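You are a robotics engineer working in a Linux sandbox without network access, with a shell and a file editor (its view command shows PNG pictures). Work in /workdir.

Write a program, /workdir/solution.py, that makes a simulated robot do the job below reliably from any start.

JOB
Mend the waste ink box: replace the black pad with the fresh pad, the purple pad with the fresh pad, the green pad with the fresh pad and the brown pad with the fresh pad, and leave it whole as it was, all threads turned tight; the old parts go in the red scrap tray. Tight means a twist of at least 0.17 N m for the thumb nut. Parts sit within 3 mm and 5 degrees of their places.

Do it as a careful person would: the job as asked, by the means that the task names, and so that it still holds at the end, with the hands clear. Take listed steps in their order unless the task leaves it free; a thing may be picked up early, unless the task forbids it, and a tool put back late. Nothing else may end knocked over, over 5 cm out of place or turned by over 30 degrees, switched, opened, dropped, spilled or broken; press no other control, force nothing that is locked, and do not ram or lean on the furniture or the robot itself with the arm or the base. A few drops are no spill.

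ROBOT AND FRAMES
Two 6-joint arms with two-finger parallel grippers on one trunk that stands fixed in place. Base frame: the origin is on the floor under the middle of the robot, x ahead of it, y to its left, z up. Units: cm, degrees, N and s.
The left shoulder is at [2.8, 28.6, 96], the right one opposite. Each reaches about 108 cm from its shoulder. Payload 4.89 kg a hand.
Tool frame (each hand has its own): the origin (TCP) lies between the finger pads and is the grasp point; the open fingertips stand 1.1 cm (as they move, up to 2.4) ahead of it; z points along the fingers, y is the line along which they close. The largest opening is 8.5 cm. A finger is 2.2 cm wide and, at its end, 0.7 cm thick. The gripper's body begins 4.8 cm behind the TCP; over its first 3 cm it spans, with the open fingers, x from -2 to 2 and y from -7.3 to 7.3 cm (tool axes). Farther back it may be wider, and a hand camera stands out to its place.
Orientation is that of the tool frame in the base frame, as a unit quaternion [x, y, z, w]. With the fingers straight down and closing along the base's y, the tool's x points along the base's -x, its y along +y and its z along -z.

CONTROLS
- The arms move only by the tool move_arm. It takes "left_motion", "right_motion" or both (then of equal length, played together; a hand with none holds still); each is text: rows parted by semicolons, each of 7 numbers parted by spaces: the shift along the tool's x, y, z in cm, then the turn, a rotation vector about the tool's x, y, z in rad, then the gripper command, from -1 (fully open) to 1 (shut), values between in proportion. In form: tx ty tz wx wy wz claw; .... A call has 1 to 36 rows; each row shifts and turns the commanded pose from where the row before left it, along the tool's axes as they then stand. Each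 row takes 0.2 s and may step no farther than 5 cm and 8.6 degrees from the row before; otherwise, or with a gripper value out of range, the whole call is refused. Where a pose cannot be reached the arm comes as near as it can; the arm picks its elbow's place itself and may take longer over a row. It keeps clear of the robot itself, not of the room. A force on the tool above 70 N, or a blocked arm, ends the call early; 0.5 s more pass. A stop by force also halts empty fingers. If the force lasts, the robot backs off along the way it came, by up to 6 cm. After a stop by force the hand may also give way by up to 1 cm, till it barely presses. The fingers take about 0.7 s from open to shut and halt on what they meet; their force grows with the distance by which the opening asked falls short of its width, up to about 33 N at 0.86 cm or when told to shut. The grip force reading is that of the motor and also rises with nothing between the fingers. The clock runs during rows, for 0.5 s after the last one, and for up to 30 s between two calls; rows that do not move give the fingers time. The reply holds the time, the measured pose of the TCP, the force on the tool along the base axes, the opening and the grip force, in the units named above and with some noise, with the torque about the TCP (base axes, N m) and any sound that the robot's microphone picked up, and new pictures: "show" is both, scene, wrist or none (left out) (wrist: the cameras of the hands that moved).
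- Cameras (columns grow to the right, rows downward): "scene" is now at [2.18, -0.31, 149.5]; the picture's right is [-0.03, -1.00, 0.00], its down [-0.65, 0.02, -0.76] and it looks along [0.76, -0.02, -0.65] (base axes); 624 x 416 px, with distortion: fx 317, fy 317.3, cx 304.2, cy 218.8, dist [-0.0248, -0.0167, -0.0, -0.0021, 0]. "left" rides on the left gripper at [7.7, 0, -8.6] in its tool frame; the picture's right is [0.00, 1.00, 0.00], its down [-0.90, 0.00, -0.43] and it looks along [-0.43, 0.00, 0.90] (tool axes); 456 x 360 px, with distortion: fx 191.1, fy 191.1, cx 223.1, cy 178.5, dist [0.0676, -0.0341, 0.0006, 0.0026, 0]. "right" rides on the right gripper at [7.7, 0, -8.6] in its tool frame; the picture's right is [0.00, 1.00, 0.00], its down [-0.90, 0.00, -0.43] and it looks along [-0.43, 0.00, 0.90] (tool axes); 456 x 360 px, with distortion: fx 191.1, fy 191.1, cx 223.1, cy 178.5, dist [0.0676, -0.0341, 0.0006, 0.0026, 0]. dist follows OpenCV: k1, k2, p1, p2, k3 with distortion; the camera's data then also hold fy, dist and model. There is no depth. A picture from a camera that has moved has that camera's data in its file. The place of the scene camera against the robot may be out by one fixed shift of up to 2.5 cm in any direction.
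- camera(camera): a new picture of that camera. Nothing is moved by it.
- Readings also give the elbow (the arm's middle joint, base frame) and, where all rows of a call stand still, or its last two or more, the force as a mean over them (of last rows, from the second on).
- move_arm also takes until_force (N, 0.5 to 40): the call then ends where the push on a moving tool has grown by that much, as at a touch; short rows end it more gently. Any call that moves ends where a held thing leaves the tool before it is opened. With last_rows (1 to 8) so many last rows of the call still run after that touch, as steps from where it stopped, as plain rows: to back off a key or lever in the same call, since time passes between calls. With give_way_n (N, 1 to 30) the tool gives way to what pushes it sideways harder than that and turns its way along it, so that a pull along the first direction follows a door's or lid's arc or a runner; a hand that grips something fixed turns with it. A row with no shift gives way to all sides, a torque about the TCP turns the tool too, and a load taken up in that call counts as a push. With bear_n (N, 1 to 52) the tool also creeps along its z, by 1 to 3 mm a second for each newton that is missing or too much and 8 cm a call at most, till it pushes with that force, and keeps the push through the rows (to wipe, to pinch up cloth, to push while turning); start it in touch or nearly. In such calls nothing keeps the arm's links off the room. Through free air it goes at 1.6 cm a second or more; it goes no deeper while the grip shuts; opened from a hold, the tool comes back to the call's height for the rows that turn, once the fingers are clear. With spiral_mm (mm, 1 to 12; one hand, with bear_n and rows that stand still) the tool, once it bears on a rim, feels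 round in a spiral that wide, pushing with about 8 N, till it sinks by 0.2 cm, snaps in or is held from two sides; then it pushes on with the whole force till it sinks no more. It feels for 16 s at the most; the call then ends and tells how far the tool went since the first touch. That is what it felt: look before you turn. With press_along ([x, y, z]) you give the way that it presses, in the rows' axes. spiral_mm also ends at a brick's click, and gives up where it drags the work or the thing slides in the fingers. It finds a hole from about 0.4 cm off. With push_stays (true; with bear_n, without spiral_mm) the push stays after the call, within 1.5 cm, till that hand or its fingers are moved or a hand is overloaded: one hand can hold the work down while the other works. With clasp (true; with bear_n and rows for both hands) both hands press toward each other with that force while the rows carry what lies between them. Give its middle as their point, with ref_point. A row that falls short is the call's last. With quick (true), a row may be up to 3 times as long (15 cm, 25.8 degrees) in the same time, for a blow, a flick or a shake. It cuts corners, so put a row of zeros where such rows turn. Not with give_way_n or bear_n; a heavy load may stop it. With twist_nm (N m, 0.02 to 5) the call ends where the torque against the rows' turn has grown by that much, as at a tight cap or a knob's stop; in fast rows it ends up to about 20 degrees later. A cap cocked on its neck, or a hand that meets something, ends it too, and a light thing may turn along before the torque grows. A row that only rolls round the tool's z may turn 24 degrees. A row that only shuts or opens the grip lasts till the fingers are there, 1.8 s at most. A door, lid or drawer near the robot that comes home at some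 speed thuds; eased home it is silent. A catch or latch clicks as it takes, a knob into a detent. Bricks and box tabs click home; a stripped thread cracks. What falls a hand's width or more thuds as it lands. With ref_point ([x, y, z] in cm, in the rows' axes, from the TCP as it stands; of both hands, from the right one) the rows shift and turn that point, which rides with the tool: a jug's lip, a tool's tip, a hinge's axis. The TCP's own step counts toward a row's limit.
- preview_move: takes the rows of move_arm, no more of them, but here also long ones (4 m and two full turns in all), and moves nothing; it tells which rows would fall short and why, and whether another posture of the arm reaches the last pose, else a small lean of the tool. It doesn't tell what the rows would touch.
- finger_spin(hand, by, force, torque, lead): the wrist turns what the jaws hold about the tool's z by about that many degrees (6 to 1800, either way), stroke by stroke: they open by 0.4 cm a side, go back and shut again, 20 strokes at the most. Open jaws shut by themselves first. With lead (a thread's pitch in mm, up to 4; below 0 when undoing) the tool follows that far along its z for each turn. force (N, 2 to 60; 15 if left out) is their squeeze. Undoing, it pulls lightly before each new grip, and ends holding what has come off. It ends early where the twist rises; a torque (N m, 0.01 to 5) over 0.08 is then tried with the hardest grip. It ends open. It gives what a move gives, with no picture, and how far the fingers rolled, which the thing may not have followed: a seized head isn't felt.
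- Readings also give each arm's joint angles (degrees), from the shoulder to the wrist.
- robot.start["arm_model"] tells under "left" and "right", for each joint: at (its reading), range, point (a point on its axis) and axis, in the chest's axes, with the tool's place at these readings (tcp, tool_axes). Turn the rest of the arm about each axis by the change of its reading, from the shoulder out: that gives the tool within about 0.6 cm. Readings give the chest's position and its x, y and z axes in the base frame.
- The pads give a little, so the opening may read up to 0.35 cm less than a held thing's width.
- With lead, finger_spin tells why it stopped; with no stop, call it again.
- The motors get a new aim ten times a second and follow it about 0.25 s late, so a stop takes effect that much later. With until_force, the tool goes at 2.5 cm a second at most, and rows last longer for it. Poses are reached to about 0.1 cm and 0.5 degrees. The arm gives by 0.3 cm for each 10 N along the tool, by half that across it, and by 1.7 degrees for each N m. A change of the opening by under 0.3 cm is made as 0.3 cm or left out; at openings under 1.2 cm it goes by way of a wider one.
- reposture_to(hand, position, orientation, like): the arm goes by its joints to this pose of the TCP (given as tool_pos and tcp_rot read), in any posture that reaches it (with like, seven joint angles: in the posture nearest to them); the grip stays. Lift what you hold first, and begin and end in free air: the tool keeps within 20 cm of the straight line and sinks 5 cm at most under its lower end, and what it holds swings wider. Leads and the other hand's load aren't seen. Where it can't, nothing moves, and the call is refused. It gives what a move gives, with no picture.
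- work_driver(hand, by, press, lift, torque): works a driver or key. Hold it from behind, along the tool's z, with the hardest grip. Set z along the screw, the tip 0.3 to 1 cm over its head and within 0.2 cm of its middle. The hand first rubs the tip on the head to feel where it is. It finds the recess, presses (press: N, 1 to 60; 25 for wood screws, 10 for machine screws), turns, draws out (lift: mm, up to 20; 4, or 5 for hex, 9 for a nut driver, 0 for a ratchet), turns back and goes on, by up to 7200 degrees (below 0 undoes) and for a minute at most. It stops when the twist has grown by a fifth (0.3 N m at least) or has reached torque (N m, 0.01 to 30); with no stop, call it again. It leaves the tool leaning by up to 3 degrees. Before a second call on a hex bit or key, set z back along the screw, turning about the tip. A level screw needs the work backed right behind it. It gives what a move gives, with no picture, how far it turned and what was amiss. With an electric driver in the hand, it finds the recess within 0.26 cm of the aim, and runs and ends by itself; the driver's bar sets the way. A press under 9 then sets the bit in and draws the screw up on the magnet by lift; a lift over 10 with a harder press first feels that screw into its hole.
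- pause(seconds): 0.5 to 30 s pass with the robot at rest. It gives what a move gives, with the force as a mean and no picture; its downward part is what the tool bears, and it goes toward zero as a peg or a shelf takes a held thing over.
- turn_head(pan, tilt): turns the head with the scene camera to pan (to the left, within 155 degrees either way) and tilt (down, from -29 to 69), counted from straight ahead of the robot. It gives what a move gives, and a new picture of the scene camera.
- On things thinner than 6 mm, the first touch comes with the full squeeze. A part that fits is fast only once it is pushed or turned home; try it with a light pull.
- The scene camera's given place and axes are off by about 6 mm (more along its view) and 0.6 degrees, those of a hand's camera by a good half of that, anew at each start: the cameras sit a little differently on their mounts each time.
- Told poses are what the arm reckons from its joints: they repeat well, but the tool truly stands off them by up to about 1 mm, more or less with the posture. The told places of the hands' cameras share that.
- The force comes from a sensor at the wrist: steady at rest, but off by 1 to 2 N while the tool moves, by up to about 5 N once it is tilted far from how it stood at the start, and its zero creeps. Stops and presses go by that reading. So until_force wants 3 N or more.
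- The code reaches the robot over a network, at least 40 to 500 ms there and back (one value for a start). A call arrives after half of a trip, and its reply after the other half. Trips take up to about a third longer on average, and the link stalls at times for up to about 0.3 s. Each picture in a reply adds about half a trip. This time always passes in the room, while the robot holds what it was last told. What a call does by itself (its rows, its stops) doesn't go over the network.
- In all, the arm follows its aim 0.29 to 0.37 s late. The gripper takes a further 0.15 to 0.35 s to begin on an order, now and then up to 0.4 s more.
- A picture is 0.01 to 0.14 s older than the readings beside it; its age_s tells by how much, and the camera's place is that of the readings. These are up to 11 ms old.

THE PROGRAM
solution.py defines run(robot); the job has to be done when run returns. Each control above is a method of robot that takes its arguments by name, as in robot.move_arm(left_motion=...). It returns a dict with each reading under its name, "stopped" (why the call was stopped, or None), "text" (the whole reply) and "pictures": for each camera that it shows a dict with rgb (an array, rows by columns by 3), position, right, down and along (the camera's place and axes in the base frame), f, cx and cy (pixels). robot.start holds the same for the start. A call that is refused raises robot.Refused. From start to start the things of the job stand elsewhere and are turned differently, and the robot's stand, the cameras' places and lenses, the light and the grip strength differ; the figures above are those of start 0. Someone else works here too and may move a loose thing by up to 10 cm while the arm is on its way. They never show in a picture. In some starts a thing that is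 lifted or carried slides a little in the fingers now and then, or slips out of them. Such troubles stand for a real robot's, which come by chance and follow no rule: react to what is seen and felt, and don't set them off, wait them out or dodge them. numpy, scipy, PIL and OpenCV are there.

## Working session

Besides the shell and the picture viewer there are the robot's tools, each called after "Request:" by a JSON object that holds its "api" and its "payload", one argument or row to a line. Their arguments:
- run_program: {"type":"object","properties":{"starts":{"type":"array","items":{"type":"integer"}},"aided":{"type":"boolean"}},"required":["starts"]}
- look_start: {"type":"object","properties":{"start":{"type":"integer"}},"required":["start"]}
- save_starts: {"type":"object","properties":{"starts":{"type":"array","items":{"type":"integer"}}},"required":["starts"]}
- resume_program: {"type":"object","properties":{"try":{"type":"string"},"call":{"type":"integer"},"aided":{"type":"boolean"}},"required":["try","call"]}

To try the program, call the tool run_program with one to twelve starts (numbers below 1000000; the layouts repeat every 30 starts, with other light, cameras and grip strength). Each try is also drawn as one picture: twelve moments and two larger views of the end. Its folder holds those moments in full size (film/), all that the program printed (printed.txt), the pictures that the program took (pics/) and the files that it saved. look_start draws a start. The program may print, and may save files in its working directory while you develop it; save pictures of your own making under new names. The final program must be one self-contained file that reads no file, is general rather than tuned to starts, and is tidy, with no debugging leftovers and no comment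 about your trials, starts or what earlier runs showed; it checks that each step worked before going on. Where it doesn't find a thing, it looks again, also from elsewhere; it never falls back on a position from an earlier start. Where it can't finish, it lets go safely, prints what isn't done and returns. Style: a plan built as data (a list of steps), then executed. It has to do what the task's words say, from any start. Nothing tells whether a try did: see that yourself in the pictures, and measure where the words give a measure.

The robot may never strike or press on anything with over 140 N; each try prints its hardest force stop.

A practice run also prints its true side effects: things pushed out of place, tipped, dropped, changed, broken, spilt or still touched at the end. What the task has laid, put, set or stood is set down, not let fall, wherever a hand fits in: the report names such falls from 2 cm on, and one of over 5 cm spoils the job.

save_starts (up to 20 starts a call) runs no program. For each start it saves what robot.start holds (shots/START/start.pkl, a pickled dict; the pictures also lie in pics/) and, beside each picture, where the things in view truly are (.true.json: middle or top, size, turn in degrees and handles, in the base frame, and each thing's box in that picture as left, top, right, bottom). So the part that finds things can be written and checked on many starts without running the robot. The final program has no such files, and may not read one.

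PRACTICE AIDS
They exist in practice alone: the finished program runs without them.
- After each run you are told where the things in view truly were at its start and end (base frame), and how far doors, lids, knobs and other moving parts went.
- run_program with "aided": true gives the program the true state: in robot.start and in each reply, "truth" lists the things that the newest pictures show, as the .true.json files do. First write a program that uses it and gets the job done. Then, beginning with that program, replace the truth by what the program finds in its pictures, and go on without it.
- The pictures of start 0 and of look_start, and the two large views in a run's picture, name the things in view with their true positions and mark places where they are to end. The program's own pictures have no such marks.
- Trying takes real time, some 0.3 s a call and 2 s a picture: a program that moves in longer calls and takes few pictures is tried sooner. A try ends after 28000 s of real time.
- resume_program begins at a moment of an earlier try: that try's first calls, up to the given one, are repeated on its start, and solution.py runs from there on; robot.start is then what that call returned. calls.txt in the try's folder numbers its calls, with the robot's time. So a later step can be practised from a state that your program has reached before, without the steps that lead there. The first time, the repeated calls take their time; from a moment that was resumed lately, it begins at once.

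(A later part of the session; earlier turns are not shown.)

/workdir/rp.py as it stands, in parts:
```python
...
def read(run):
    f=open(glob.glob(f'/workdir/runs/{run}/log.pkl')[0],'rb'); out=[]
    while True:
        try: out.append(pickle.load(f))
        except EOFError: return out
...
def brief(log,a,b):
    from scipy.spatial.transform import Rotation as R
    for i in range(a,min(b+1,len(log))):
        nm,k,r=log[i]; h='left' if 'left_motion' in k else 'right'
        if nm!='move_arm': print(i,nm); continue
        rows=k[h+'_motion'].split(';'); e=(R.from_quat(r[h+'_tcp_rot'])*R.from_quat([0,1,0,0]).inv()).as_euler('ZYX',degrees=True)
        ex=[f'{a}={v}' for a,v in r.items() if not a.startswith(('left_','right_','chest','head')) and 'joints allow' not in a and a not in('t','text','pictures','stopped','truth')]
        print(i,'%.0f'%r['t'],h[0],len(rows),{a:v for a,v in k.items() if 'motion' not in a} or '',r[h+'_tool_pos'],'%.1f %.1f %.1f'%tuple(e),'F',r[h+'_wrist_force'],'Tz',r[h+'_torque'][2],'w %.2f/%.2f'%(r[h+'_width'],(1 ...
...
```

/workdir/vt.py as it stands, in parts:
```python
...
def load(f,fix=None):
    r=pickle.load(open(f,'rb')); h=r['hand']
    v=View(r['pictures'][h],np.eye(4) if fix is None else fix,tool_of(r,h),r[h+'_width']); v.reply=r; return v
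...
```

```bash
cd /workdir && cat src/h_job.py src/i_plan.py
```

```text
# ------------------------------------------------------------------- the job

FOUND, STILL_THERE = 0.5, 0.35           # merits that a new sighting needs, and a look at a known place
TOUCH = 3.5                              # N
NUT_GRIP = 2.0                           # height of the TCP over the nut's middle while it is turned
STROKE = 280.0
TIGHT, AIMED_TWIST = 0.17, 0.28          # N m
PARKING = {"left": (50.0, 42.0, 105.0), "right": (50.0, -42.0, 105.0)}
HEAD_TURNS = [(0, 42), (-25, 42), (25, 42), (0, 30)]
LOOKOUTS = [(5, 0), (20, 0), (-19, 0), (0, 50), (16, -50), (-14, 50)]     # along the board, and the hand's yaw


class Job:
    def __init__(self, robot):
        self.robot = robot
        readings = dict(robot.start)
        self.arms = [Arm(robot, side, readings) for side in PARKING]
        self.bench = Bench(self.arms)
        self.located, self.gauged, self.tight = False, [], False

    # Getting about.

    def park(self, arm):
        if arm.parked:
            return
        pose = inverse(arm.frame) @ tool_pose(PARKING[arm.side])
        arm.play(route(arm, pose, self.bench.blocks()) if self.located else line(arm.tool, pose, 4.4))
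        if gap(arm.tool, pose) > 3.0:
            raise Trouble(f"the {arm.side} arm didn't get clear")
        arm.parked = True

    def go(self, arm, goal):
        """Brings the tool to the goal, or over it if it lies low, with the other arm out of the way."""
        for other in self.arms:
            if other is not arm:
                self.park(other)
        arm.parked = False
        path = route(arm, goal, self.bench.blocks())
        if arm.play(path) or gap(arm.tool, path[-1]) > 0.8:
            raise Trouble(f"the {arm.side} hand was held up on its way")

    def lower(self, arm, end, slow=0.0, beyond=0.0):
        """Lowers the tool to a pose, the last part slowly, till it touches. Returns how far above the pose it is."""
        arm.glide(raised(end, arm.tool[2, 3] - end[2, 3]))
        brake = raised(end, min(slow, arm.tool[2, 3] - end[2, 3]))
        arm.play(np.concatenate([line(arm.tool, brake, 0.5), line(brake, raised(end, -beyond), 0.17)]), until_force=TOUCH)
        return arm.tool[2, 3] - end[2, 3]

    def rise(self, arm):
        """Straight up, till the hand and its load are above the things on the board."""
        low = carry(arm.tool, arm.skin())[:, 2].min()
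        height = CARRY_HEIGHT if arm.load else TRAVEL_HEIGHT
        if low < height - 0.3:
            arm.glide(raised(arm.tool, height - low), 0.8)

    def viewpoint(self, arm, target, distance, yaw=0.0, leans=np.arange(0.0, 41.0, 4.0)):
        """A tool pose that points at the target, leaning no more than the arm needs; None if there is none."""
        way = target - carry(inverse(arm.frame), arm.shoulder[None])[0]
        heading = np.degrees(np.arctan2(way[1], way[0]))
        poses = tool_pose(target, heading, leans) @ turn(2, heading - yaw) @ shift(z=-distance)
        fit = np.isfinite(arm.strain(poses, least=1.5)) & (room(carry(poses, hand_skin(WIDEST)), self.bench.blocks()) > 1.0)
        return poses[fit.argmax()] if fit.any() else None

    def look_at(self, target, distance, yaw=0.0, arms=None):
        """A picture of the target, by the hand that is at work if it can take it."""
        for steepest, arm in itertools.product((25.0, 41.0), arms or sorted(self.gauged, key=lambda arm: arm.parked)):
            pose = self.viewpoint(arm, np.array(target, float), distance, yaw, np.arange(8.0 * (distance > 15), steepest, 4.0))
            if pose is not None:
                self.go(arm, pose)
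                arm.opening = WIDEST
                return arm.look()
        raise Trouble("no hand can look there")

    # Keeping track of the things.

    def review(self, view, target=None):
        """Checks the loose things that the picture should show, and seeks lost ones. Tells whether any has moved."""
        moved = False
        for thing in self.bench.lying():
            blocks = self.bench.blocks(thing)
            if thing is target or (not thing.in_box() and well_seen(view, thing, blocks)):
                merit, pose = judge(view, thing.kind, thing.colour, thing.pose, (0.3, 0.3, 0.05, 0, 0, 4 * (thing.kind is not NUT)), blocks)
                strayed = gap(pose, thing.pose) > 0.6
                thing.lost = merit < STILL_THERE
                if not thing.lost and (thing is target or strayed):
                    thing.pose, moved = pose, moved or strayed
        return self.seek(view) or moved

    def seek(self, view):
        """Looks for the lost things in a picture. Tells whether one has turned up in a new place."""
        moved = False
        lost = [thing for thing in self.bench.things() if thing.lost]
        for colour in dict.fromkeys(thing.colour for thing in lost):
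            wanted = [thing for thing in lost if thing.colour == colour]
            kind, blocks = wanted[0].kind, self.bench.blocks()
            floor = self.bench.surface(0.5 if kind is TRAY else 0.3)
            for merit, pose in sightings(view, kind, colour, floor[in_range(view, floor)], blocks, len(wanted)):
                others = [block for other in self.bench.lying() if other.colour == colour for block in other.blocks()]
                if wanted and merit > FOUND and room(carry(pose, kind.skin * 0.5)[None], others)[0] > -0.3:
                    thing = min(wanted, key=lambda it: np.inf if it.pose is None else gap(it.pose, pose))
                    wanted.remove(thing)
                    if thing.pose is not None:
                        pose = pose @ HALF_TURNS[angle_between(pose @ HALF_TURNS[:2], thing.pose).argmin()]
                    moved = moved or thing.pose is None or gap(pose, thing.pose) > 0.6
                    thing.pose, thing.lost = pose, False
        return moved

    def survey(self):
        """Looks over the board, from one place after another, till nothing is lost."""
        for along, yaw in LOOKOUTS:
            if self.all_found():
                return
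            self.review(self.look_at((-2.0, along, 0.0), 21.5, yaw))

    def all_found(self):
        return not any(thing.lost for thing in self.bench.things())

    def regauge_load(self, arm, view):
        """Checks in a picture how the load sits in the fingers. Tells whether it has slid."""
        return False

    # Picking up and putting down.

    def bring(self, things, goal):
        """Takes one of the things to the goal, by way of the board if one grip won't do. Returns that thing."""
        for _ in range(6):
            self.survey()
            present = [thing for thing in things if not thing.lost]
            if not present or self.bench.tray.lost:
                raise Trouble(f"the {self.bench.tray.name if present else things[0].name} is nowhere to be seen")
            move = self.bench.next_move(present, goal)
            if self.pick(move):
                self.put(move)
                things = [move.thing]
                if move.goal is goal:
                    return move.thing
        raise Trouble(f"the {things[0].name} can't be brought to its place")

    def pick(self, move):
        """Grips the thing and lifts it. Tells False, with nothing touched, if things are no longer where they were."""
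        arm, thing = move.arm, move.thing
        self.go(arm, thing.pose @ inverse(move.hold))
        arm.opening = move.width + FINGER_ROOM
        if self.review(arm.look(), thing) or thing.lost:
            return False
        if self.lower(arm, thing.pose @ inverse(move.hold)) > 0.3:
            self.rise(arm)
            thing.lost = not thing.in_box()
            raise Trouble(f"the fingers met something over the {thing.name}")
        along = inverse(arm.tool @ move.hold) @ thing.pose
        arm.grip(move.width - thing.kind.squeeze)
        if not arm.grips() or arm.reading("width") > move.width + 0.3:
            arm.grip(move.width + FINGER_ROOM)
            self.rise(arm)
            thing.lost = not thing.in_box()
            raise Trouble(f"the fingers didn't shut on the {thing.name} as they should")
        slip = move.hold[:3, :3] @ place_of(along) * (1, 0, 1)
        arm.take(thing, shift(*slip) @ move.hold)
        self.rise(arm)
        return True

    def put(self, move):
        """Carries the load to the move's place, sets it down and looks at it."""
        arm, thing = move.arm, move.thing
        for _ in range(4):
            self.go(arm, move.place @ inverse(arm.hold))
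            view = arm.look()
            slid = self.regauge_load(arm, view)
            if not self.review(view) and not slid:
                break
            move = self.bench.best_move(thing, move.goal)
            if move is None:
                raise Trouble(f"the {thing.name} can't be set down as it is held")
        end, tight = move.place @ inverse(arm.hold), move.goal(thing).tight
        left = self.lower(arm, end, slow=2.6 if tight else 0.8, beyond=0.5)
        if tight and left > 0.5:
            down = -arm.tool[2, :3]
            arm.send(np.zeros((2, 6)), bear_n=6, spiral_mm=4, press_along=[round(float(value), 4) for value in down])
            left = arm.tool[2, 3] - end[2, 3]
        if left > 0.9:
            self.rise(arm)
            raise Trouble(f"the {thing.name} doesn't go down into its place")
        arm.let_go()
        thing.pose = move.place
        arm.grip(move.width + FINGER_ROOM)
        self.rise(arm)
        self.review(arm.look(), thing)

    def free_hands(self):
        """Sets down on the board whatever a hand still holds."""
        for arm in self.arms:
            if arm.load:
                thing = arm.load
                move = self.bench.best_move(thing, lambda it: self.bench.stopover(it, [it.lie()], arm.tool))
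                if move is None:
                    raise Trouble(f"there is no room to set the {thing.name} down")
                self.put(move)

    # The steps. Each has a check that tells whether it is done.

    def find_box(self):
        """Finds the box roughly with the head's camera, then better from a hand."""
        for arm in self.arms:
            self.park(arm)
        for head in [None, *HEAD_TURNS]:
            reply = self.robot.turn_head(pan=head[0], tilt=head[1]) if head else self.robot.camera(camera="scene")
            for frame in box_guesses(View(reply["pictures"]["scene"], Mount())):
                for arm in self.arms:
                    arm.frame = frame
                self.arms.sort(key=lambda arm: -arm.posture(tool_pose((0, 0, 10)))[0])
                view = self.look_at((-2.0, 0.0, 0.0), 21.5, arms=self.arms[:1])
                floor = np.stack(grid(np.arange(-8, 6, 0.35), np.arange(-7, 7, 0.35), [RIM_HEIGHT]), -1)
                for merit, pose in sightings(view, COVER, "blue", floor, (), 1, np.arange(-30.0, 31.0, 5.0), height_doubt=0.7)[:1]:
                    if merit > FOUND:
                        for arm in self.arms:
                            arm.frame = frame @ shift(z=COVER_SEAT[2, 3] - pose[2, 3]) @ pose @ inverse(COVER_SEAT)
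                        self.located = True
                        return
                self.park(self.arms[0])

    def box_found(self):
        return self.located

    def feel_nut(self, arm, doubt):
        """Touches the top of the nut with the fingertips; returns how far it lies above its seat."""
        opening = 1.2
        end = tool_pose((0, 0, STUD_TOP + fingertip(opening)))
        self.go(arm, raised(end, doubt + 0.5))
        arm.grip(opening)
        left = self.lower(arm, end, slow=doubt, beyond=doubt)
        self.rise(arm)
        if left < 0.2 - doubt:
            raise Trouble("the top of the nut can't be felt")
        return left

    def gauge(self, rank):
        """Measures the box's frame for one hand, and that hand's camera, from several sides; the first hand also feels its height."""
        arm = self.arms[rank]
        arm.frame, arm.fix = self.arms[0].frame, np.eye(4)
        views = [self.look_at((-2.0, 0.0, 0.0), 21.5, arms=[arm])]
        views += [self.look_at((0.0, 0.0, RIM_HEIGHT), 9.0, yaw, [arm]) for yaw in (-80.0, 0.0, 80.0)]
        met = calibrate(views, arm, height_known=rank > 0)
        if rank == 0 and met > FOUND:
            arm.frame = arm.frame @ shift(z=self.feel_nut(arm, 1.5))
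            met = calibrate(views, arm, height_known=True)
        if met < FOUND:
            self.located = rank > 0
            raise Trouble("the box doesn't look as it should")
        self.gauged.append(arm)

    def is_gauged(self, rank):
        return self.arms[rank] in self.gauged

    def grip_nut(self, arm, rise, yaw, opening):
        """Opens the fingers round the nut on its stud, swings the hand to the yaw, and grips."""
        pose = tool_pose(place_of(NUT_SEAT) + UP * (rise + NUT_GRIP), yaw)
        if gap(arm.tool, pose) > 1.0:
            self.go(arm, pose)
            arm.grip(NUT.size[0] + FINGER_ROOM)
            if self.lower(arm, pose) > 0.3:
                self.rise(arm)
                raise Trouble("the fingers don't go down round the nut")
        else:
            arm.grip(NUT.size[0] + 1.1)
            arm.swing(yaw - yaw_of(arm.tool))
            arm.glide(pose)
        arm.grip(opening)
        if not arm.grips():
            arm.grip(NUT.size[0] + FINGER_ROOM)
            self.rise(arm)
            self.bench.nut.lost = True
            raise Trouble("the nut isn't between the fingers")

    def stroke_middle(self, arm):
        """The yaw at which the wrist is in the middle of its range, over the stud."""
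        return arm.posture(tool_pose((0, 0, 8)))[1]

    def nut_is_fast(self, arm):
        """Pulls lightly at the gripped nut."""
        return bool(arm.glide(raised(arm.tool, 0.6), 0.1, until_force=5.0))

    def take_nut_off(self):
        arm, nut = self.arms[0], self.bench.nut
        if nut.lost or not nut.sits(NUT_SEAT, within=1.0, degrees=181):
            self.bring([nut], self.bench.aside)
            return
        for count in range(14):
            rise = min(count * PITCH * STROKE / 360, THREAD_START)
            self.grip_nut(arm, rise, self.stroke_middle(arm) - STROKE / 2, 1.6 if count == 0 else 1.95)
            arm.swing(STROKE)
            if not self.nut_is_fast(arm):
                break
        else:
            raise Trouble("the nut doesn't come off")
        arm.grip(NUT.size[0] - NUT.squeeze)
        arm.take(nut, inverse(tool_pose(UP * NUT_GRIP)))
        arm.glide(raised(arm.tool, 1.0), 0.5)
        move = self.bench.best_move(nut, self.bench.aside)
        if move is None:
            raise Trouble("there is no room for the nut")
        self.put(move)

    def nut_off(self):
        return self.bench.on_board(self.bench.nut)

    def take_cover_off(self):
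        self.bring([self.bench.cover], self.bench.aside)

    def cover_off(self):
        return self.bench.on_board(self.bench.cover)

    def tell_pads_apart(self):
        """Finds the bay of each old pad by its colour."""
        for yaw, distance in ((0.0, 10.0), (40.0, 13.0), (-40.0, 13.0)):
            view = self.look_at((0.0, 0.0, RIM_HEIGHT), distance, yaw)
            blocks = self.bench.blocks() + [Block(bay, PAD.size) for bay in BAYS]
            match = np.array([view.colour_match(PAD.fine, colour, BAYS, blocks) for colour in OLD_COLOURS])
            order = max(itertools.permutations(range(len(BAYS))), key=lambda bays: match[range(len(bays)), bays].sum())
            if np.sort(match[range(len(order)), order])[1] > 0.3:
                for colour, bay in zip(OLD_COLOURS, order):
                    self.bench.bays[colour] = BAYS[bay]
                    self.bench.old[colour] = Thing(f"{colour} pad", PAD, colour, BAYS[bay], lost=False)
                return

    def pads_told_apart(self):
        return bool(self.bench.old)

    def scrap_pad(self, colour):
        self.bring([self.bench.old[colour]], self.bench.scrap)

    def pad_scrapped(self, colour):
        return self.bench.in_tray(self.bench.old[colour])

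    def fit_pad(self, colour):
        spare = [pad for pad in self.bench.fresh if not any(pad.sits(bay) for bay in BAYS)]
        self.bring([pad for pad in spare if pad.in_box()] or spare, self.bench.seat(self.bench.bays[colour]))

    def pad_fitted(self, colour):
        return any(pad.sits(self.bench.bays[colour]) for pad in self.bench.fresh)

    def put_cover_on(self):
        self.bring([self.bench.cover], self.bench.seat(COVER_SEAT))

    def cover_on(self):
        return self.bench.cover.sits(COVER_SEAT)

    def screw_nut_on(self):
        arm, nut = self.arms[0], self.bench.nut
        if not nut.sits(NUT_SEAT, within=1.0, degrees=181):
            self.bring([nut], self.bench.seat(raised(NUT_SEAT, THREAD_START), steepest=2.0))
        middle = self.stroke_middle(arm)
        for count in range(16):
            rise = max(THREAD_START - count * PITCH * STROKE / 360, 0.0)
            self.grip_nut(arm, rise, middle + STROKE / 2, 1.95)
            arm.glide(raised(arm.tool, -0.1))
            if arm.swing(-STROKE, 14.0, twist_nm=0.08):
                break
        else:
            raise Trouble("the nut doesn't run down its thread")
        self.grip_nut(arm, 0.0, middle + 40.0, 1.4)
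        stopped = arm.swing(-80.0, 2.5, twist_nm=AIMED_TWIST)
        twist = arm.reading("torque")[2]
        arm.grip(NUT.size[0] + FINGER_ROOM)
        self.rise(arm)
        nut.pose = NUT_SEAT
        self.tight = bool(stopped) and self.feel_nut(arm, 0.8) < 0.2

    def nut_tight(self):
        return self.tight

    def clear_hands(self):
        for arm in self.arms:
            self.park(arm)

    def hands_clear(self):
        return all(arm.parked and not arm.load for arm in self.arms)

    def carry_out(self, step):
        """Works at a step till its check holds. Tells whether it does."""
        for _ in range(ATTEMPTS):
            if step.check(self, *step.about):
                return True
            try:
                self.free_hands()
                step.action(self, *step.about)
            except (Trouble, self.robot.Refused) as trouble:
                print(f"While trying to {step.aim}: {trouble}")
        return step.check(self, *step.about)

    def give_up(self):
        """Leaves the hands empty and out of the way, as far as that can be done."""
        for action in (self.free_hands, self.clear_hands):
            try:
                action()
            except (Trouble, self.robot.Refused) as trouble:
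                print(f"While giving up: {trouble}")


def in_range(view, points):
    """Whether the camera is near enough to the points, and high enough over them, to tell what lies there."""
    sight = place_of(view.pose) - points
    distance = np.linalg.norm(sight, axis=-1)
    return (distance < 45.0) & (sight[..., 2] > 0.55 * distance)


def well_seen(view, thing, blocks):
    _, _, facing, seen = view.facing_edges(thing.kind.coarse, thing.pose, blocks)
    return in_range(view, place_of(thing.pose)) and seen.sum() > 0.6 * facing.sum()


# ------------------------------------------------------------------ the plan

OLD_COLOURS = ["black", "purple", "green", "brown"]
ATTEMPTS = 5

Step = namedtuple("Step", "aim action check about", defaults=((),))

PLAN = [
    Step("find the box", Job.find_box, Job.box_found),
    Step("measure the box from the nearer hand", Job.gauge, Job.is_gauged, (0,)),
    Step("measure the box from the other hand", Job.gauge, Job.is_gauged, (1,)),
    Step("find the tray and the fresh pads", Job.survey, Job.all_found),
    Step("take the thumb nut off", Job.take_nut_off, Job.nut_off),
    Step("take the cover off", Job.take_cover_off, Job.cover_off),
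    Step("tell the old pads apart", Job.tell_pads_apart, Job.pads_told_apart),
    *[step for colour in OLD_COLOURS for step in (
        Step(f"put the {colour} pad in the scrap tray", Job.scrap_pad, Job.pad_scrapped, (colour,)),
        Step(f"fit a fresh pad in place of the {colour} one", Job.fit_pad, Job.pad_fitted, (colour,)))],
    Step("put the cover on", Job.put_cover_on, Job.cover_on),
    Step("screw the thumb nut on tight", Job.screw_nut_on, Job.nut_tight),
    Step("take the hands clear", Job.clear_hands, Job.hands_clear),
]


def run(robot):
    job = Job(robot)
    for index, step in enumerate(PLAN):
        if not job.carry_out(step):
            job.give_up()
            print("Not done: " + "; ".join(step.aim for step in PLAN[index:-1]) + ".")
            return
    print("The box is mended.")
```

```bash
cd /workdir && cat build.py spy.py rp.py mock.py lay.py; ls; ls runs
```

```text
import glob,sys
src=''.join(open(f).read() for f in sorted(glob.glob('/workdir/src/[a-i]_*.py')))
open('/workdir/clean.py','w').write(src)
extra=''.join('\n\n'+open(f).read() for f in sys.argv[1:])
open('/workdir/solution.py','w').write(src+extra)
import pickle, time, traceback
class Spy:
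    def __init__(s, robot):
        s.robot, s.start, s.Refused, s.n = robot, robot.start, robot.Refused, 0
        s.f = open('log.pkl', 'wb'); pickle.dump(('start', {}, robot.start), s.f); s.t = 0
    def __getattr__(s, name):
        def call(**kw):
            r = getattr(s.robot, name)(**kw); s.n += 1; s.t = r.get('t', s.t)
            pickle.dump((name, kw, r), s.f); s.f.flush()
            return r
        return call
_run, _carry = run, Job.carry_out
def _carry_out(self, step):
    ok = _carry(self, step)
    if not ok or 'scrap' not in step.aim: print('%s@%d/%.0f' % (step.aim.split()[0] if ok else 'FAILED ' + step.aim, self.robot.n, self.robot.t), end=' ')
    return ok
Job.carry_out = _carry_out
def run(robot):
    try: _run(Spy(robot))
    except Exception: print(traceback.format_exc()[-1200:])
# offline replay of a logged run, with the source that the run used (or the present one)
import sys,pickle,glob,types,numpy as np,cv2
def read(run):
    f=open(glob.glob(f'/workdir/runs/{run}/log.pkl')[0],'rb'); out=[]
    while True:
        try: out.append(pickle.load(f))
        except EOFError: return out
def source(run=None):
    src=open(f'/workdir/runs/{run}/solution.py').read().split('import pickle, time, traceback')[0] if run else open('/workdir/clean.py').read()
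    m=types.ModuleType('sol'); sys.modules['sol']=m; exec(compile(src,'sol','exec'),m.__dict__); return m
class End(BaseException): pass
class Replay:
    class Refused(Exception): pass
    def __init__(s,log): s.log=log; s.n=0; s.start=log[0][2]; s.truth=[]
    def __getattr__(s,name):
        def call(**kw):
            s.n+=1
            if s.n>=len(s.log): raise End('end of log')
            nm,k,r=s.log[s.n]
            if nm!=name or set(k)!=set(kw): raise End(f'diverged at {s.n}: {nm} {list(k)} / {name} {list(kw)}')
            if r.get('pictures'): s.truth=r.get('truth',[])
            s.last=r
            return r
        return call
def brief(log,a,b):
    from scipy.spatial.transform import Rotation as R
    for i in range(a,min(b+1,len(log))):
        nm,k,r=log[i]; h='left' if 'left_motion' in k else 'right'
        if nm!='move_arm': print(i,nm); continue
        rows=k[h+'_motion'].split(';'); e=(R.from_quat(r[h+'_tcp_rot'])*R.from_quat([0,1,0,0]).inv()).as_euler('ZYX',degrees=True)
        ex=[f'{a}={v}' for a,v in r.items() if not a.startswith(('left_','right_','chest','head')) and 'joints allow' not in a and a not in('t','text','pictures','stopped','truth')]
        print(i,'%.0f'%r['t'],h[0],len(rows),{a:v for a,v in k.items() if 'motion' not in a} or '',r[h+'_tool_pos'],'%.1f %.1f %.1f'%tuple(e),'F',r[h+'_wrist_force'],'Tz',r[h+'_torque'][2],'w %.2f/%.2f'%(r[h+'_width'],(1-float(rows[-1].split()[6]))*4.25),'gf',r[h+'_grasp_force'],(r['stopped'] or '')[:150],*ex)
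def draw(m,v,items=(),s=2,crop=None,gamma=0.7):
    im=cv2.resize((255*(v.rgb[:,:,::-1]/255)**gamma).astype(np.uint8),None,fx=s,fy=s,interpolation=cv2.INTER_CUBIC)
    for shape,pose,blocks in items:
        p,a,f,seen=v.facing_edges(shape,pose,blocks)
        for q in v.pixels(p[seen]): cv2.circle(im,tuple(np.round((q+.5)*s*16-8).astype(int)),14,(0,255,0),-1,cv2.LINE_AA,4)
    if crop: im=im[crop[1]*s:crop[3]*s,crop[0]*s:crop[2]*s]
    return im
def sheet(ims,cols,out='/workdir/tmp/a.png'):
    ims=list(ims)
    while len(ims)%cols: ims.append(ims[0]*0)
    cv2.imwrite(out,np.vstack([np.hstack(ims[i:i+cols]) for i in range(0,len(ims),cols)]))
def pics(log,ns,s=1.5,cols=3):
    ims=[]
    for n in ns:
        p=list(log[n][2]['pictures'].values())[0]
        im=cv2.resize((255*(np.asarray(p['rgb'])[:,:,::-1]/255)**.7).astype(np.uint8),(int(456*s),int(360*s)),interpolation=cv2.INTER_CUBIC); cv2.putText(im,str(n),(3,16),0,.6,(0,255,255),1); ims.append(im)
    sheet(ims,cols)
def trace(run,own=True,lo=0,hi=9999,show=(),quiet=False):
    log=read(run); m=source(run if own else None); rb=Replay(log); ims=[]; rec=[]
    review=m.Job.review; judge=m.judge; depth=[0]; notes=[]
    def j(view,kind,colour,pose,doubt,blocks=()):
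        r=judge(view,kind,colour,pose,doubt,blocks)
        if sys._getframe(1).f_code.co_name=='review': notes.append((colour,r[0],r[1]))
        return r
    m.judge=j
    def err(view,colour,pose):
        name={'white':'fresh pad','blue':'box cover','yellow':'thumb nut','red':'scrap tray'}.get(colour,colour+' pad')
        p=m.place_of(view.mount.frame@pose); c=[np.array(t['centre']) for t in rb.truth if t['name']==name]
        return min((p-x for x in c),key=np.linalg.norm) if c else np.full(3,np.nan)
    def rv(self,view,target=None):
        notes.clear(); was=[t for t in self.bench.things() if t.lost]
        r=review(self,view,target)
        for c,me,p in notes: rec.append((rb.n,c,me,err(view,c,p),target is not None and target.colour==c and m.gap(target.pose,p)<1))
        if lo<=rb.n<=hi and not quiet:
            print(rb.n,'moved' if r else '',' '.join('%s%s %.2f/%.2f'%('*' if target and target.colour==c and m.gap(target.pose,p)<1 else '',c[:3],me,np.linalg.norm(err(view,c,p))) for c,me,p in notes),
              *['LOST '+t.colour for t in self.bench.things() if t.lost],*['FOUND %s %.2f'%(t.colour,np.linalg.norm(err(view,t.colour,t.pose))) for t in was if not t.lost])
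        if rb.n in show: ims.append(draw(m,view,[(t.kind.fine,t.pose,self.bench.blocks(t)) for t in self.bench.things() if t.pose is not None and not t.held]))
        if rb.n>hi: raise End('')
        return r
    m.Job.review=rv
    try: m.run(rb)
    except End as e: print(e)
    if ims: sheet(ims,2)
    return rec
# kinematic dry run of the planner: no physics, no pictures
import sys,time
from clean import *
import clean
from lay import *
class Fake:
    class Refused(Exception): pass
    def __init__(s,st):
        s.start=dict(st); s.rows=0; s.calls=0
        s.T={}
        for h in ('left','right'):
            T=shift(*st[h+'_tool_pos']); T[:3,:3]=Rotation.from_quat(st[h+'_tcp_rot']).as_matrix(); s.T[h]=T
    def move_arm(s,left_motion=None,right_motion=None,**kw):
        h='left' if left_motion else 'right'; rows=[list(map(float,r.split())) for r in (left_motion or right_motion).split(';')]
        assert len(rows)<=36
        for r in rows:
            assert np.linalg.norm(r[:3])<=5 and (np.linalg.norm(r[3:6])<=np.radians(8.6) or (not any(r[:5]) and abs(r[5])<=np.radians(24))),r
            s.T[h]=s.T[h]@nudge(r[:6])
        s.rows+=len(rows); s.calls+=1
        return {h+'_tool_pos':place_of(s.T[h]).copy(),h+'_tcp_rot':Rotation.from_matrix(s.T[h][:3,:3]).as_quat(),h+'_width':(1-rows[-1][6])*4.25+0.3,'stopped':'twist' if 'twist_nm' in kw else None}
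Arm.look=lambda s: s.send(np.zeros((1,6))) and None
class Dry(Job):
    def review(s,view,target=None): return False
    def regauge_load(s,arm,view): return False
    def lower(s,arm,end,slow=0,beyond=0): return Job.lower(s,arm,end,slow,0)
    def nut_is_fast(s,arm): arm.glide(raised(arm.tool,1.2)); return False
    def put(s,move):
        Job.put(s,move)
        end=move.place@inverse(move.hold)
        s.log.append('%s%s%s(%.0f,%.0f)%.0f'%(move.arm.side[0].upper(),'*' if 'next_move' in move.goal.__qualname__ else ':',move.thing.colour[:3],*place_of(move.place)[:2],np.degrees(np.arccos(-end[2,2]))))
def dry(n,rng=None,verbose=False):
    b,pads=layout(n); rb=Fake(start(n)); j=Dry(rb); j.log=[]
    for a in j.arms: j.park(a); a.frame=shift(b[0],b[1],74.6)
    j.arms.sort(key=lambda arm: -arm.posture(tool_pose((0, 0, 10)))[0]); j.located=True
    for a in j.arms:
        j.look_at((-2.0, 0.0, 0.0), 21.5, arms=[a]); [j.look_at((0.0, 0.0, RIM_HEIGHT), 9.0, yaw, [a]) for yaw in (-80.0, 0.0, 80.0)]; j.gauged.append(a)
    for along,yaw in LOOKOUTS: j.look_at((-2.0, along, 0.0), 21.5, yaw)
    rb.rows=rb.calls=0
    B=j.bench
    B.tray.pose,B.tray.lost=shift(-3.5,-21,1.4),False
    for t,(x,y,w) in zip(B.fresh,pads): t.pose,t.lost=shift(x-b[0],y-b[1],1.9)@turn(2,w+90),False
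    order=[3,2,1,0]
    if rng is not None:
        order=rng.permutation(4)
        for t in rng.choice(B.fresh,2):
            for _ in range(100):
                rest=PAD.rests[rng.choice([0,0,1,2])]
                p=shift(*(place_of(t.pose)[:2]+rng.uniform(-8,8,2)),PAD.height(rest)/2)@turn(2,rng.uniform(0,360))@rest
                if (place_of(p)[:2]>BOARD_LOW+1).all() and (place_of(p)[:2]<BOARD_HIGH-1).all() and room(carry(p,PAD.skin)[None],B.blocks(t)[1:])[0]>0.5: t.pose=p; break
    def tell(s):
        for c,i in zip(OLD_COLOURS,order): B.bays[c]=BAYS[i]; B.old[c]=Thing(c+' pad',PAD,c,BAYS[i],lost=False)
    t0=time.time()
    for step in PLAN[4:]:
        act=tell if step.action is Job.tell_pads_apart else step.action
        try: act(j,*step.about)
        except Trouble as e: j.log.append('FAIL %s: %s'%(step.aim,e)); break
        if not step.check(j,*step.about) and 'screw' not in step.aim: j.log.append('CHECK '+step.aim); break
    print(n,np.round(b[:2]).astype(int),'%.0fs cpu %.0fs sim'%(time.time()-t0,rb.rows*.2+rb.calls*.8),' '.join(j.log),flush=True)
    return j
if __name__=='__main__':
    for n in eval(sys.argv[1]): dry(n,np.random.default_rng(int(sys.argv[2])*100+n) if len(sys.argv)>2 else None)
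import json,pickle,numpy as np
def layout(s):
    th={}
    for c in ['scene','left','right']:
        for t in json.load(open(f'/workdir/shots/{s%30}/pics/000_{c}.true.json'))['things']:
            th[(t['name'],tuple(t.get('centre',t.get('top',[0]))))]=t
    pads=[(k[1][0],k[1][1],t['yaw']) for k,t in th.items() if k[0]=='fresh pad']
    box=[k[1] for k in th if k[0]=='box cover'][0]
    return box,pads
def start(s): return pickle.load(open(f'/workdir/shots/{s}/start.pkl','rb'))
build.py
clean.py
devlib.py
exp.py
fixes.pkl
head.py
lay.py
mock.py
mont.py
pics
rp.py
runs
shots
solution.py
spy.py
src
src_old
start0
t1.py
t2.py
t3.py
t4.py
t5.py
tmp
vt.py
002_start1
004_start0
005_start0
006_start0
007_start0
008_start0
009_start1
009_start16
009_start2
009_start3
009_start7
009_start8
010_start0
010_start16
010_start2
010_start7
```

```bash
cd /workdir && ls runs/010_start7 runs/010_start7/film && cat runs/010_start7/printed.txt && python3 -c "
import rp
log=rp.read('010_start7')
rp.brief(log,232,256)
print(log[240][2]['text'][:1500])
"
```

```text
runs/010_start7:
calls.txt
film
film.png
log.pkl
pics
printed.txt
solution.py

runs/010_start7/film:
00_0s.png
01_33s.png
02_60s.png
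03_101s.png
04_144s.png
05_204s.png
06_256s.png
07_357s.png
08_493s.png
09_645s.png
10_717s.png
11_811s.png
find@5/8 measure@18/34 measure@27/56 find@29/61 take@88/194 take@101/230 tell@103/233 fit@129/290 fit@159/361 While trying to put the green pad in the scrap tray: the green pad doesn't go down into its place
fit@207/462 While trying to fit a fresh pad in place of the brown one: the fresh pad slipped out of the fingers
fit@274/616 put@287/646 screw@361/807 take@362/811 The box is mended.
232 521 l 17 {'until_force': 3.5} [67.05, -0.53, 78.61] -0.1 0.0 0.0 F [0.0, -0.3, 0.9] Tz -0.04 w 1.84/1.40 gf 13.9 stopped in row 16 (left hand): the force on the tool changed by as much as was asked; the commanded pose now lies on the row's line, as far along as t stopped in row 16 (left hand)=the force on the tool changed by as much as was asked; the commanded pose now lies on the row's line, as far along as the tool got
233 522 l 1  [67.05, -0.53, 78.61] -0.1 0.0 0.0 F [0.3, 0.1, 0.9] Tz -0.04 w 3.97/3.90 gf 0.1 
234 525 l 8  [67.03, -0.53, 84.27] -0.1 0.0 0.0 F [0.0, 0.2, -0.7] Tz -0.04 w 3.97/3.90 gf 0.1 
235 526 l 1 {'show': 'wrist'} [67.03, -0.52, 84.24] -0.1 0.0 0.0 F [0.1, 0.2, -0.6] Tz -0.04 w 3.97/3.90 gf 0.0 
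236 529 l 12  [67.15, -0.56, 84.29] -89.7 0.1 0.1 F [-0.2, 0.1, 0.1] Tz -0.02 w 3.97/3.90 gf 0.1 
237 531 l 1 {'show': 'wrist'} [67.15, -0.56, 84.29] -89.6 0.1 0.1 F [-0.1, 0.1, 0.3] Tz -0.01 w 6.43/6.40 gf 0.1 
238 532 l 1  [67.15, -0.56, 84.29] -90.2 0.1 0.1 F [-0.4, 0.2, 0.1] Tz -0.02 w 6.43/6.40 gf 0.1 
239 535 l 12 {'until_force': 3.5} [67.17, -0.55, 79.18] -90.6 0.1 0.1 F [-0.1, -0.3, 0.6] Tz -0.01 w 6.43/6.40 gf 0.1 
240 537 l 1  [67.18, -0.56, 79.29] -90.6 0.0 0.2 F [-0.5, 0.1, 2.4] Tz -0.01 w 4.16/3.90 gf 5.6 
241 539 l 6  [67.18, -0.54, 83.82] -90.6 0.1 0.1 F [0.0, -0.1, -0.3] Tz -0.02 w 4.13/3.90 gf 5.3 
242 541 l 4  [76.61, -3.38, 83.93] -89.7 0.2 -0.2 F [-0.7, 0.4, 0.6] Tz -0.03 w 4.13/3.90 gf 5.7 
243 542 l 1 {'show': 'wrist'} [76.64, -3.35, 83.88] -89.7 0.2 -0.2 F [-0.5, 0.2, 0.2] Tz -0.03 w 4.13/3.90 gf 5.4 
244 543 l 1  [76.76, -3.34, 83.89] -89.7 -0.2 -0.1 F [-0.7, -0.3, 0.0] Tz -0.03 w 4.13/3.90 gf 5.1 
245 546 l 23 {'until_force': 3.5} [76.58, -3.46, 81.64] -90.2 0.2 -0.1 F [0.1, 1.0, 0.9] Tz -0.01 w 4.13/3.90 gf 6.1 stopped in row 11 (left hand): the force on the tool changed by as much as was asked; the commanded pose now lies on the row's line, as far along as t stopped in row 11 (left hand)=the force on the tool changed by as much as was asked; the commanded pose now lies on the row's line, as far along as the tool got
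246 550 l 2 {'bear_n': 6, 'spiral_mm': 4, 'press_along': [-0.0042, 0.0014, 1.0]} [76.6, -3.44, 79.67] -90.2 0.2 -0.0 F [-0.3, 0.6, 1.7] Tz -0.02 w 4.03/3.90 gf 6.2 stopped in row 2 (left hand): it sank and bears again, or is held from two sides; the commanded pose is now the measured one the left tool went since the first touch=[-0.01, 0.01, -1.94] stopped in row 2 (left hand)=it sank and bears again, or is held from two sides; the commanded pose is now the measured one
247 554 l 18  [71.99, 8.35, 95.71] 0.3 -7.2 -3.5 F [0.0, -0.2, -0.2] Tz -0.02 w 4.03/3.90 gf 6.1 
248 556 l 1 {'show': 'wrist'} [71.98, 8.39, 95.71] 0.2 -7.2 -3.8 F [-0.3, -0.4, -0.1] Tz 0.0 w 8.51/8.50 gf 0.0  heard=thud
249 566 l 6  [67.36, 7.66, 83.62] 10.2 -44.8 0.3 F [1.0, 1.2, 0.1] Tz -0.04 w 8.51/8.50 gf 0.0 
250 567 l 1 {'show': 'wrist'} [67.36, 7.65, 83.6] 10.2 -44.8 0.3 F [0.8, 1.3, 0.2] Tz -0.05 w 6.40/6.40 gf 0.0 
251 568 l 1  [67.33, 7.55, 83.59] 9.7 -45.4 0.3 F [0.8, 1.3, -0.1] Tz -0.06 w 6.40/6.40 gf 0.0 
252 572 l 14 {'until_force': 3.5} [67.36, 7.58, 77.15] 10.2 -44.7 -0.3 F [0.7, 0.8, 0.2] Tz -0.02 w 6.40/6.40 gf 0.1 
253 574 l 1  [67.33, 7.58, 77.23] 10.2 -44.7 -0.3 F [0.3, 0.6, 2.6] Tz -0.02 w 4.13/3.90 gf 5.9 
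254 576 l 6  [67.39, 7.58, 81.88] 10.2 -44.6 -0.3 F [0.7, 1.0, -0.6] Tz -0.04 w 4.13/3.90 gf 5.7 
255 580 l 18  [67.06, -2.04, 82.44] -89.9 45.0 0.1 F [0.3, 0.8, 3.6] Tz -0.02 w 4.13/3.90 gf 5.4 
256 581 l 1 {'show': 'wrist'} [67.05, -1.92, 82.43] -89.6 45.0 0.3 F [-0.3, 0.5, 3.4] Tz -0.09 w 4.13/3.90 gf 5.9 
t: 537.0
left_tool_pos: [67.18, -0.56, 79.29]
left_tcp_rot: [0.711, 0.703, 0.001, 0.001]
left_wrist_force: [-0.5, 0.1, 2.4]
left_mean force: [-0.56, 0.03, 1.54]
left_torque: [-0.01, -0.01, -0.01]
left_width: 4.16
left_grasp_force: 5.6
left_joint angles: [24.5, 46.4, 0.0, 77.6, 124.0, 90.1, -66.2]
left_elbow: [33.71, 28.6, 125.28]
right_tool_pos: [50.14, -42.05, 104.97]
right_tcp_rot: [-0.001, 1.0, 0.001, 0.002]
right_wrist_force: [0.3, -0.2, 0.4]
right_mean force: [0.08, -0.42, 0.06]
right_torque: [0.03, 0.04, -0.02]
right_width: 8.51
right_grasp_force: 0.0
right_joint angles: [-17.8, -8.4, 0.0, 111.5, 103.3, 89.9, -17.9]
right_elbow: [0.29, -39.4, 137.99]
left joints allow a turn about the tool's z of: [110.0, -240.0]
chest position: [0.01, 0.0, 96.0]
chest axes: [[1.0, 0.0, 0.0001], [0.0, 1.0, 0.0], [-0.0001, 0.0, 1.0]]
head pan, tilt: [-3.6, 47.4]
```

View /workdir/start0/pics/000_scene.png

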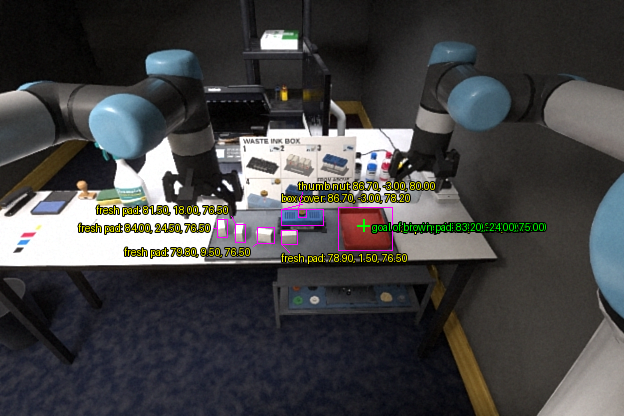

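```bash
cd /workdir && python3 -c "
import rp,numpy as np
for run in ['010_start0','010_start2','010_start7','010_start16']:
    log=rp.read(run); print(run)
    prev={}
    out=[]
    for i,(nm,k,r) in enumerate(log):
        if nm!='move_arm': continue
        h='left' if 'left_motion' in k else 'right'
        ask=(1-float(k[h+'_motion'].split(';')[-1].split()[6]))*4.25
        if abs(ask-prev.get(h,8.5))>0.01 and ask<prev.get(h,8.5) and r[h+'_grasp_force']>1 and abs(ask-1.95)>.01:
            r2=log[i+1][2]
            out.append('%d%s %.2f>%.2f/%.0f>%.2f/%.0f'%(i,h[0],ask,r[h+'_width'],r[h+'_grasp_force'],r2[h+'_width'],r2[h+'_grasp_force']))
        prev[h]=ask
    print('  ',' | '.join(out))
"

```

```text
010_start0
   35r 1.60>2.43/26>2.43/26 | 80r 1.80>2.40/18>2.40/19 | 94l 5.20>5.79/20>5.79/19 | 110r 3.90>4.67/26>4.67/25 | 125r 3.90>4.13/6>4.06/5 | 138r 3.90>4.67/25>4.67/25 | 151r 3.90>4.06/6>4.06/6 | 164r 3.90>4.67/25>4.67/26 | 177r 3.90>4.13/6>4.35/1 | 191r 3.90>4.67/26>4.67/25 | 205l 3.90>4.16/6>4.13/5 | 218l 5.20>5.79/18>5.79/17 | 232r 1.80>2.40/19>2.40/18 | 293r 1.40>2.40/28>2.40/29
010_start2
   35l 1.60>2.41/34>2.41/34 | 80l 1.80>2.37/27>2.37/27 | 93l 5.20>5.81/31>5.81/31
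010_start7
   35l 1.60>2.40/37>2.40/37 | 80l 1.80>2.37/22>2.37/22 | 93l 5.20>5.79/22>5.79/22 | 108l 3.90>4.64/29>4.64/29 | 121l 3.90>4.13/6>4.13/6 | 134l 3.90>4.64/29>4.64/29 | 151l 3.90>4.13/6>4.13/6 | 164l 3.90>4.64/30>4.64/29 | 184l 1.40>2.32/37>2.32/37 | 199l 3.90>4.08/6>4.08/6 | 212l 3.90>4.64/29>4.64/29 | 227l 1.40>1.84/14>1.84/14 | 240l 3.90>4.16/6>4.13/5 | 253l 3.90>4.13/6>4.13/6 | 266l 3.90>4.08/6>4.08/6 | 279l 5.20>5.79/23>5.79/23 | 292l 1.80>2.37/22>2.37/22 | 353l 1.40>2.43/34>2.37/33
010_start16
   35r 1.60>2.41/42>2.41/42 | 80r 1.80>2.35/34>2.35/33 | 93r 5.20>5.81/34>5.81/34 | 108r 3.90>4.59/40>4.59/40 | 123r 3.90>4.08/6>4.08/6 | 136r 3.90>4.59/39>4.59/40 | 149r 3.90>4.08/7>4.08/6 | 162r 3.90>4.59/39>4.59/39 | 175r 3.90>4.08/7>4.08/6 | 188r 3.90>4.59/39>4.59/39 | 202l 1.40>1.80/19>1.80/19 | 216r 3.90>4.08/7>4.08/7 | 230r 5.20>5.81/37>5.81/37 | 249r 5.20>5.81/34>5.81/33 | 263r 1.80>2.35/32>2.35/32 | 324r 1.40>2.35/37>2.35/38
```

```bash
cd /workdir && for r in 0 2 16; do cat runs/010_start$r/printed.txt; echo; done; python3 -c "
import json
print(json.dumps(json.load(open('shots/0/pics/000_scene.true.json')))[:2500])"
```

```text
find@5/11 measure@18/36 measure@27/58 find@29/63 take@88/198 take@102/235 tell@104/240 fit@133/302 fit@159/353 fit@186/423 fit@213/480 put@226/506 screw@301/674 take@302/678 The box is mended.

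find@5/9 measure@18/35 measure@27/56 find@29/61 take@88/196 take@103/238 tell@105/241 While trying to put the black pad in the scrap tray: the black pad can't be brought to its place
While trying to put the black pad in the scrap tray: the black pad can't be brought to its place
While trying to put the black pad in the scrap tray: the black pad can't be brought to its place
While trying to put the black pad in the scrap tray: the black pad can't be brought to its place
While trying to put the black pad in the scrap tray: the black pad can't be brought to its place
FAILED put the black pad in the scrap tray@221/622 Not done: put the black pad in the scrap tray; fit a fresh pad in place of the black one; put the purple pad in the scrap tray; fit a fresh pad in place of the purple one; put the green pad in the scrap tray; fit a fresh pad in place of the green one; put the brown pad in the scrap tray; fit a fresh pad in place of the brown one; put the cover on; screw the thumb nut on tight.

find@5/9 measure@18/36 measure@27/59 find@29/64 take@88/208 take@101/246 tell@103/255 fit@131/319 fit@157/375 fit@183/433 fit@225/530 While trying to put the cover on: the cover doesn't go down into its place
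put@258/606 screw@332/779 take@333/782 The box is mended.

{"time_s": 0.0, "things": [{"name": "fresh pad", "centre": [84.0, 24.5, 76.5], "size": [2.5, 5.0, 3.8], "yaw": -76.0, "tilt": 0, "foot_top_z": [74.6, 78.4], "box": [217, 219, 227, 237]}, {"name": "fresh pad", "centre": [79.8, 9.5, 76.5], "size": [2.5, 5.0, 3.8], "yaw": -15.0, "tilt": 0, "foot_top_z": [74.6, 78.4], "box": [257, 227, 274, 243]}, {"name": "fresh pad", "centre": [81.5, 18.0, 76.5], "size": [2.5, 5.0, 3.8], "yaw": 90.0, "tilt": 0, "foot_top_z": [74.6, 78.4], "box": [235, 224, 245, 242]}, {"name": "fresh pad", "centre": [78.9, 1.5, 76.5], "size": [2.5, 5.0, 3.8], "yaw": 2.0, "tilt": 0, "foot_top_z": [74.6, 78.4], "box": [281, 230, 297, 244]}, {"name": "box cover", "centre": [86.7, -3.0, 78.2], "size": [14.0, 5.8, 2.1], "yaw": -90.0, "tilt": 0, "foot_top_z": [77.2, 79.3], "box": [281, 209, 323, 225]}, {"name": "thumb nut", "centre": [86.7, -3.0, 80.0], "size": [2.4, 2.4, 1.4], "yaw": -90.0, "tilt": 0, "foot_top_z": [79.3, 80.7], "box": [298, 209, 306, 217]}, {"name": "red scrap tray", "top": [83.2, -24.0, 75.0], "size": [14.0, 18.0], "yaw": -90.0}, {"name": "scrap tray", "centre": [83.2, -24.0, 76.0], "size": [15.0, 19.0, 2.8], "yaw": -90.0, "tilt": 0, "foot_top_z": [74.6, 77.4], "box": [338, 207, 392, 250]}]}
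```

```bash
cd /workdir && python3 -c "
import rp
log=rp.read('010_start0')
rp.brief(log,174,188)
print()
rp.brief(log,122,134)
for n in (175,180,181,186):
    print(n,[ (t['centre'],t['yaw'],t['tilt']) for t in log[n][2].get('truth',[]) if t['name']=='fresh pad'])
" | cut -c1-260
```

```text
174 382 r 1 {'show': 'wrist'} [81.6, 17.29, 84.24] 90.2 -21.0 -0.2 F [0.4, -0.8, 0.8] Tz 0.06 w 6.46/6.40 gf 0.1 
175 383 r 1  [81.6, 17.29, 84.24] 90.2 -21.0 -0.2 F [0.5, -0.7, 0.7] Tz 0.06 w 6.46/6.40 gf 0.0 
176 386 r 11 {'until_force': 3.5} [81.58, 17.37, 79.48] 90.0 -21.1 0.2 F [0.6, -0.6, 0.6] Tz 0.08 w 6.46/6.40 gf 0.0 
177 388 r 1  [81.6, 17.39, 79.61] 90.0 -21.1 0.3 F [-0.3, -0.8, 2.7] Tz 0.04 w 4.13/3.90 gf 6.5 
178 390 r 6  [81.64, 17.39, 84.17] 90.0 -21.1 0.2 F [-0.4, -0.1, 0.7] Tz -0.01 w 4.35/3.90 gf 0.7 
179 393 r 14  [86.8, -5.92, 84.31] 90.0 -20.9 0.3 F [-0.2, -0.4, 0.3] Tz 0.01 w 4.06/3.90 gf 6.1 
180 394 r 1 {'show': 'wrist'} [86.79, -5.95, 84.27] 90.1 -20.8 0.1 F [-0.4, -0.8, 0.2] Tz 0.02 w 4.06/3.90 gf 5.8 
181 396 r 1  [86.86, -5.95, 84.28] 90.2 -21.3 0.1 F [0.1, -0.6, 0.0] Tz 0.03 w 4.06/3.90 gf 5.9 
182 399 r 23 {'until_force': 3.5} [86.79, -5.91, 81.68] 89.6 -20.9 0.1 F [0.8, 0.5, 1.7] Tz 0.09 w 4.06/3.90 gf 5.6 stopped in row 13 (right hand): the force on the tool changed by as much as was asked; the commanded pose now lies on the row's line, as far alo
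183 418 r 2 {'bear_n': 6, 'spiral_mm': 4, 'press_along': [0.356, -0.0013, 0.9345]} [87.13, -5.99, 79.96] 90.1 -21.1 0.4 F [-3.4, 0.9, 7.8] Tz 0.02 w 4.16/3.90 gf 8.3  the right tool went since the first touch=[0.31, -0.1, -0.05]
184 420 r 1  [87.14, -5.99, 79.96] 90.2 -20.9 0.4 F [0.7, 0.3, 0.3] Tz 0.09 w 6.37/6.40 gf 0.1 
185 422 r 6  [87.21, -5.99, 83.92] 90.2 -20.9 0.4 F [0.6, 0.0, 0.5] Tz 0.08 w 6.40/6.40 gf 0.0 
186 423 r 1 {'show': 'wrist'} [87.21, -5.99, 83.92] 90.2 -20.9 0.4 F [0.4, -0.2, 0.4] Tz 0.07 w 6.40/6.40 gf 0.1 
187 425 r 5  [86.87, -8.44, 84.02] 90.2 -0.4 0.1 F [0.2, 0.3, 1.1] Tz 0.01 w 6.37/6.40 gf 0.1 
188 426 r 1 {'show': 'wrist'} [86.86, -8.46, 84.0] 90.2 -0.3 0.2 F [0.2, 0.2, 0.5] Tz 0.0 w 6.37/6.40 gf 0.1 

122 279 r 1 {'show': 'wrist'} [78.65, 1.48, 84.16] 2.2 -13.9 -0.3 F [0.3, 0.3, 0.7] Tz 0.01 w 6.46/6.40 gf 0.1 
123 280 r 1  [78.54, 1.49, 84.16] 1.6 -14.0 0.4 F [0.6, 0.6, 0.0] Tz -0.01 w 6.46/6.40 gf 0.0 
124 283 r 11 {'until_force': 3.5} [78.63, 1.46, 79.4] 1.8 -13.9 -0.2 F [0.0, 0.1, 0.8] Tz 0.02 w 6.46/6.40 gf 0.0 
125 284 r 1  [78.64, 1.46, 79.53] 1.7 -13.9 -0.1 F [-0.6, -0.2, 3.1] Tz -0.01 w 4.13/3.90 gf 6.4 
126 287 r 6  [78.59, 1.45, 84.13] 1.8 -13.9 -0.2 F [0.3, 0.1, -0.1] Tz 0.0 w 4.06/3.90 gf 5.3 
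127 290 r 12  [86.78, 1.86, 84.21] 90.1 -14.2 -0.3 F [0.3, -0.5, 0.2] Tz 0.03 w 4.06/3.90 gf 6.0 
128 291 r 1 {'show': 'wrist'} [86.79, 1.86, 84.24] 89.9 -14.3 -0.2 F [0.2, -0.5, 0.8] Tz 0.03 w 4.06/3.90 gf 5.5 
129 292 r 1  [86.8, 1.88, 84.24] 90.0 -13.8 -0.2 F [0.2, -0.2, 0.1] Tz 0.02 w 4.06/3.90 gf 6.0 
130 297 r 23 {'until_force': 3.5} [86.8, 1.93, 79.93] 90.0 -13.9 -0.2 F [0.2, -0.1, 1.8] Tz 0.03 w 4.06/3.90 gf 5.8 stopped in row 23 (right hand): the force on the tool changed by as much as was asked; the commanded pose now lies on the row's line, as far alo
131 299 r 1  [86.79, 1.93, 79.93] 90.0 -13.9 -0.2 F [0.2, -0.3, 0.3] Tz 0.03 w 6.43/6.40 gf 0.1 
132 301 r 6  [86.83, 1.93, 84.17] 89.9 -13.9 0.3 F [-0.1, -0.6, 0.2] Tz 0.01 w 6.43/6.40 gf 0.2 
133 302 r 1 {'show': 'wrist'} [86.84, 1.93, 84.18] 89.9 -13.9 0.3 F [-0.1, -0.5, 0.0] Tz 0.02 w 6.43/6.40 gf 0.1 
134 303 r 1  [86.84, -1.13, 84.11] 90.0 -7.4 -0.1 F [0.3, -0.4, 0.3] Tz 0.03 w 6.43/6.40 gf 0.1 
175 [([84.0, 24.5, 76.5], -76.0, 0), ([86.8, -0.8, 76.9], 90.0, 0), ([81.5, 18.0, 76.5], 90.0, 0), ([86.8, 2.3, 76.9], 90.0, 0)]
180 [([84.0, 24.5, 76.5], -76.0, 0), ([86.8, -0.8, 76.9], 90.0, 0), ([86.8, -5.3, 81.2], 90.0, 0), ([86.8, 2.3, 76.9], 90.0, 0)]
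181 [([84.0, 24.5, 76.5], -76.0, 0), ([86.8, -0.8, 76.9], 90.0, 0), ([86.8, -5.3, 81.2], 90.0, 0), ([86.8, 2.3, 76.9], 90.0, 0)]
186 [([84.0, 24.5, 76.5], -76.0, 0), ([86.8, -0.9, 76.9], 90.0, 0), ([86.8, -5.3, 76.9], 90.0, 0), ([86.8, 2.3, 76.9], 90.0, 0)]
```

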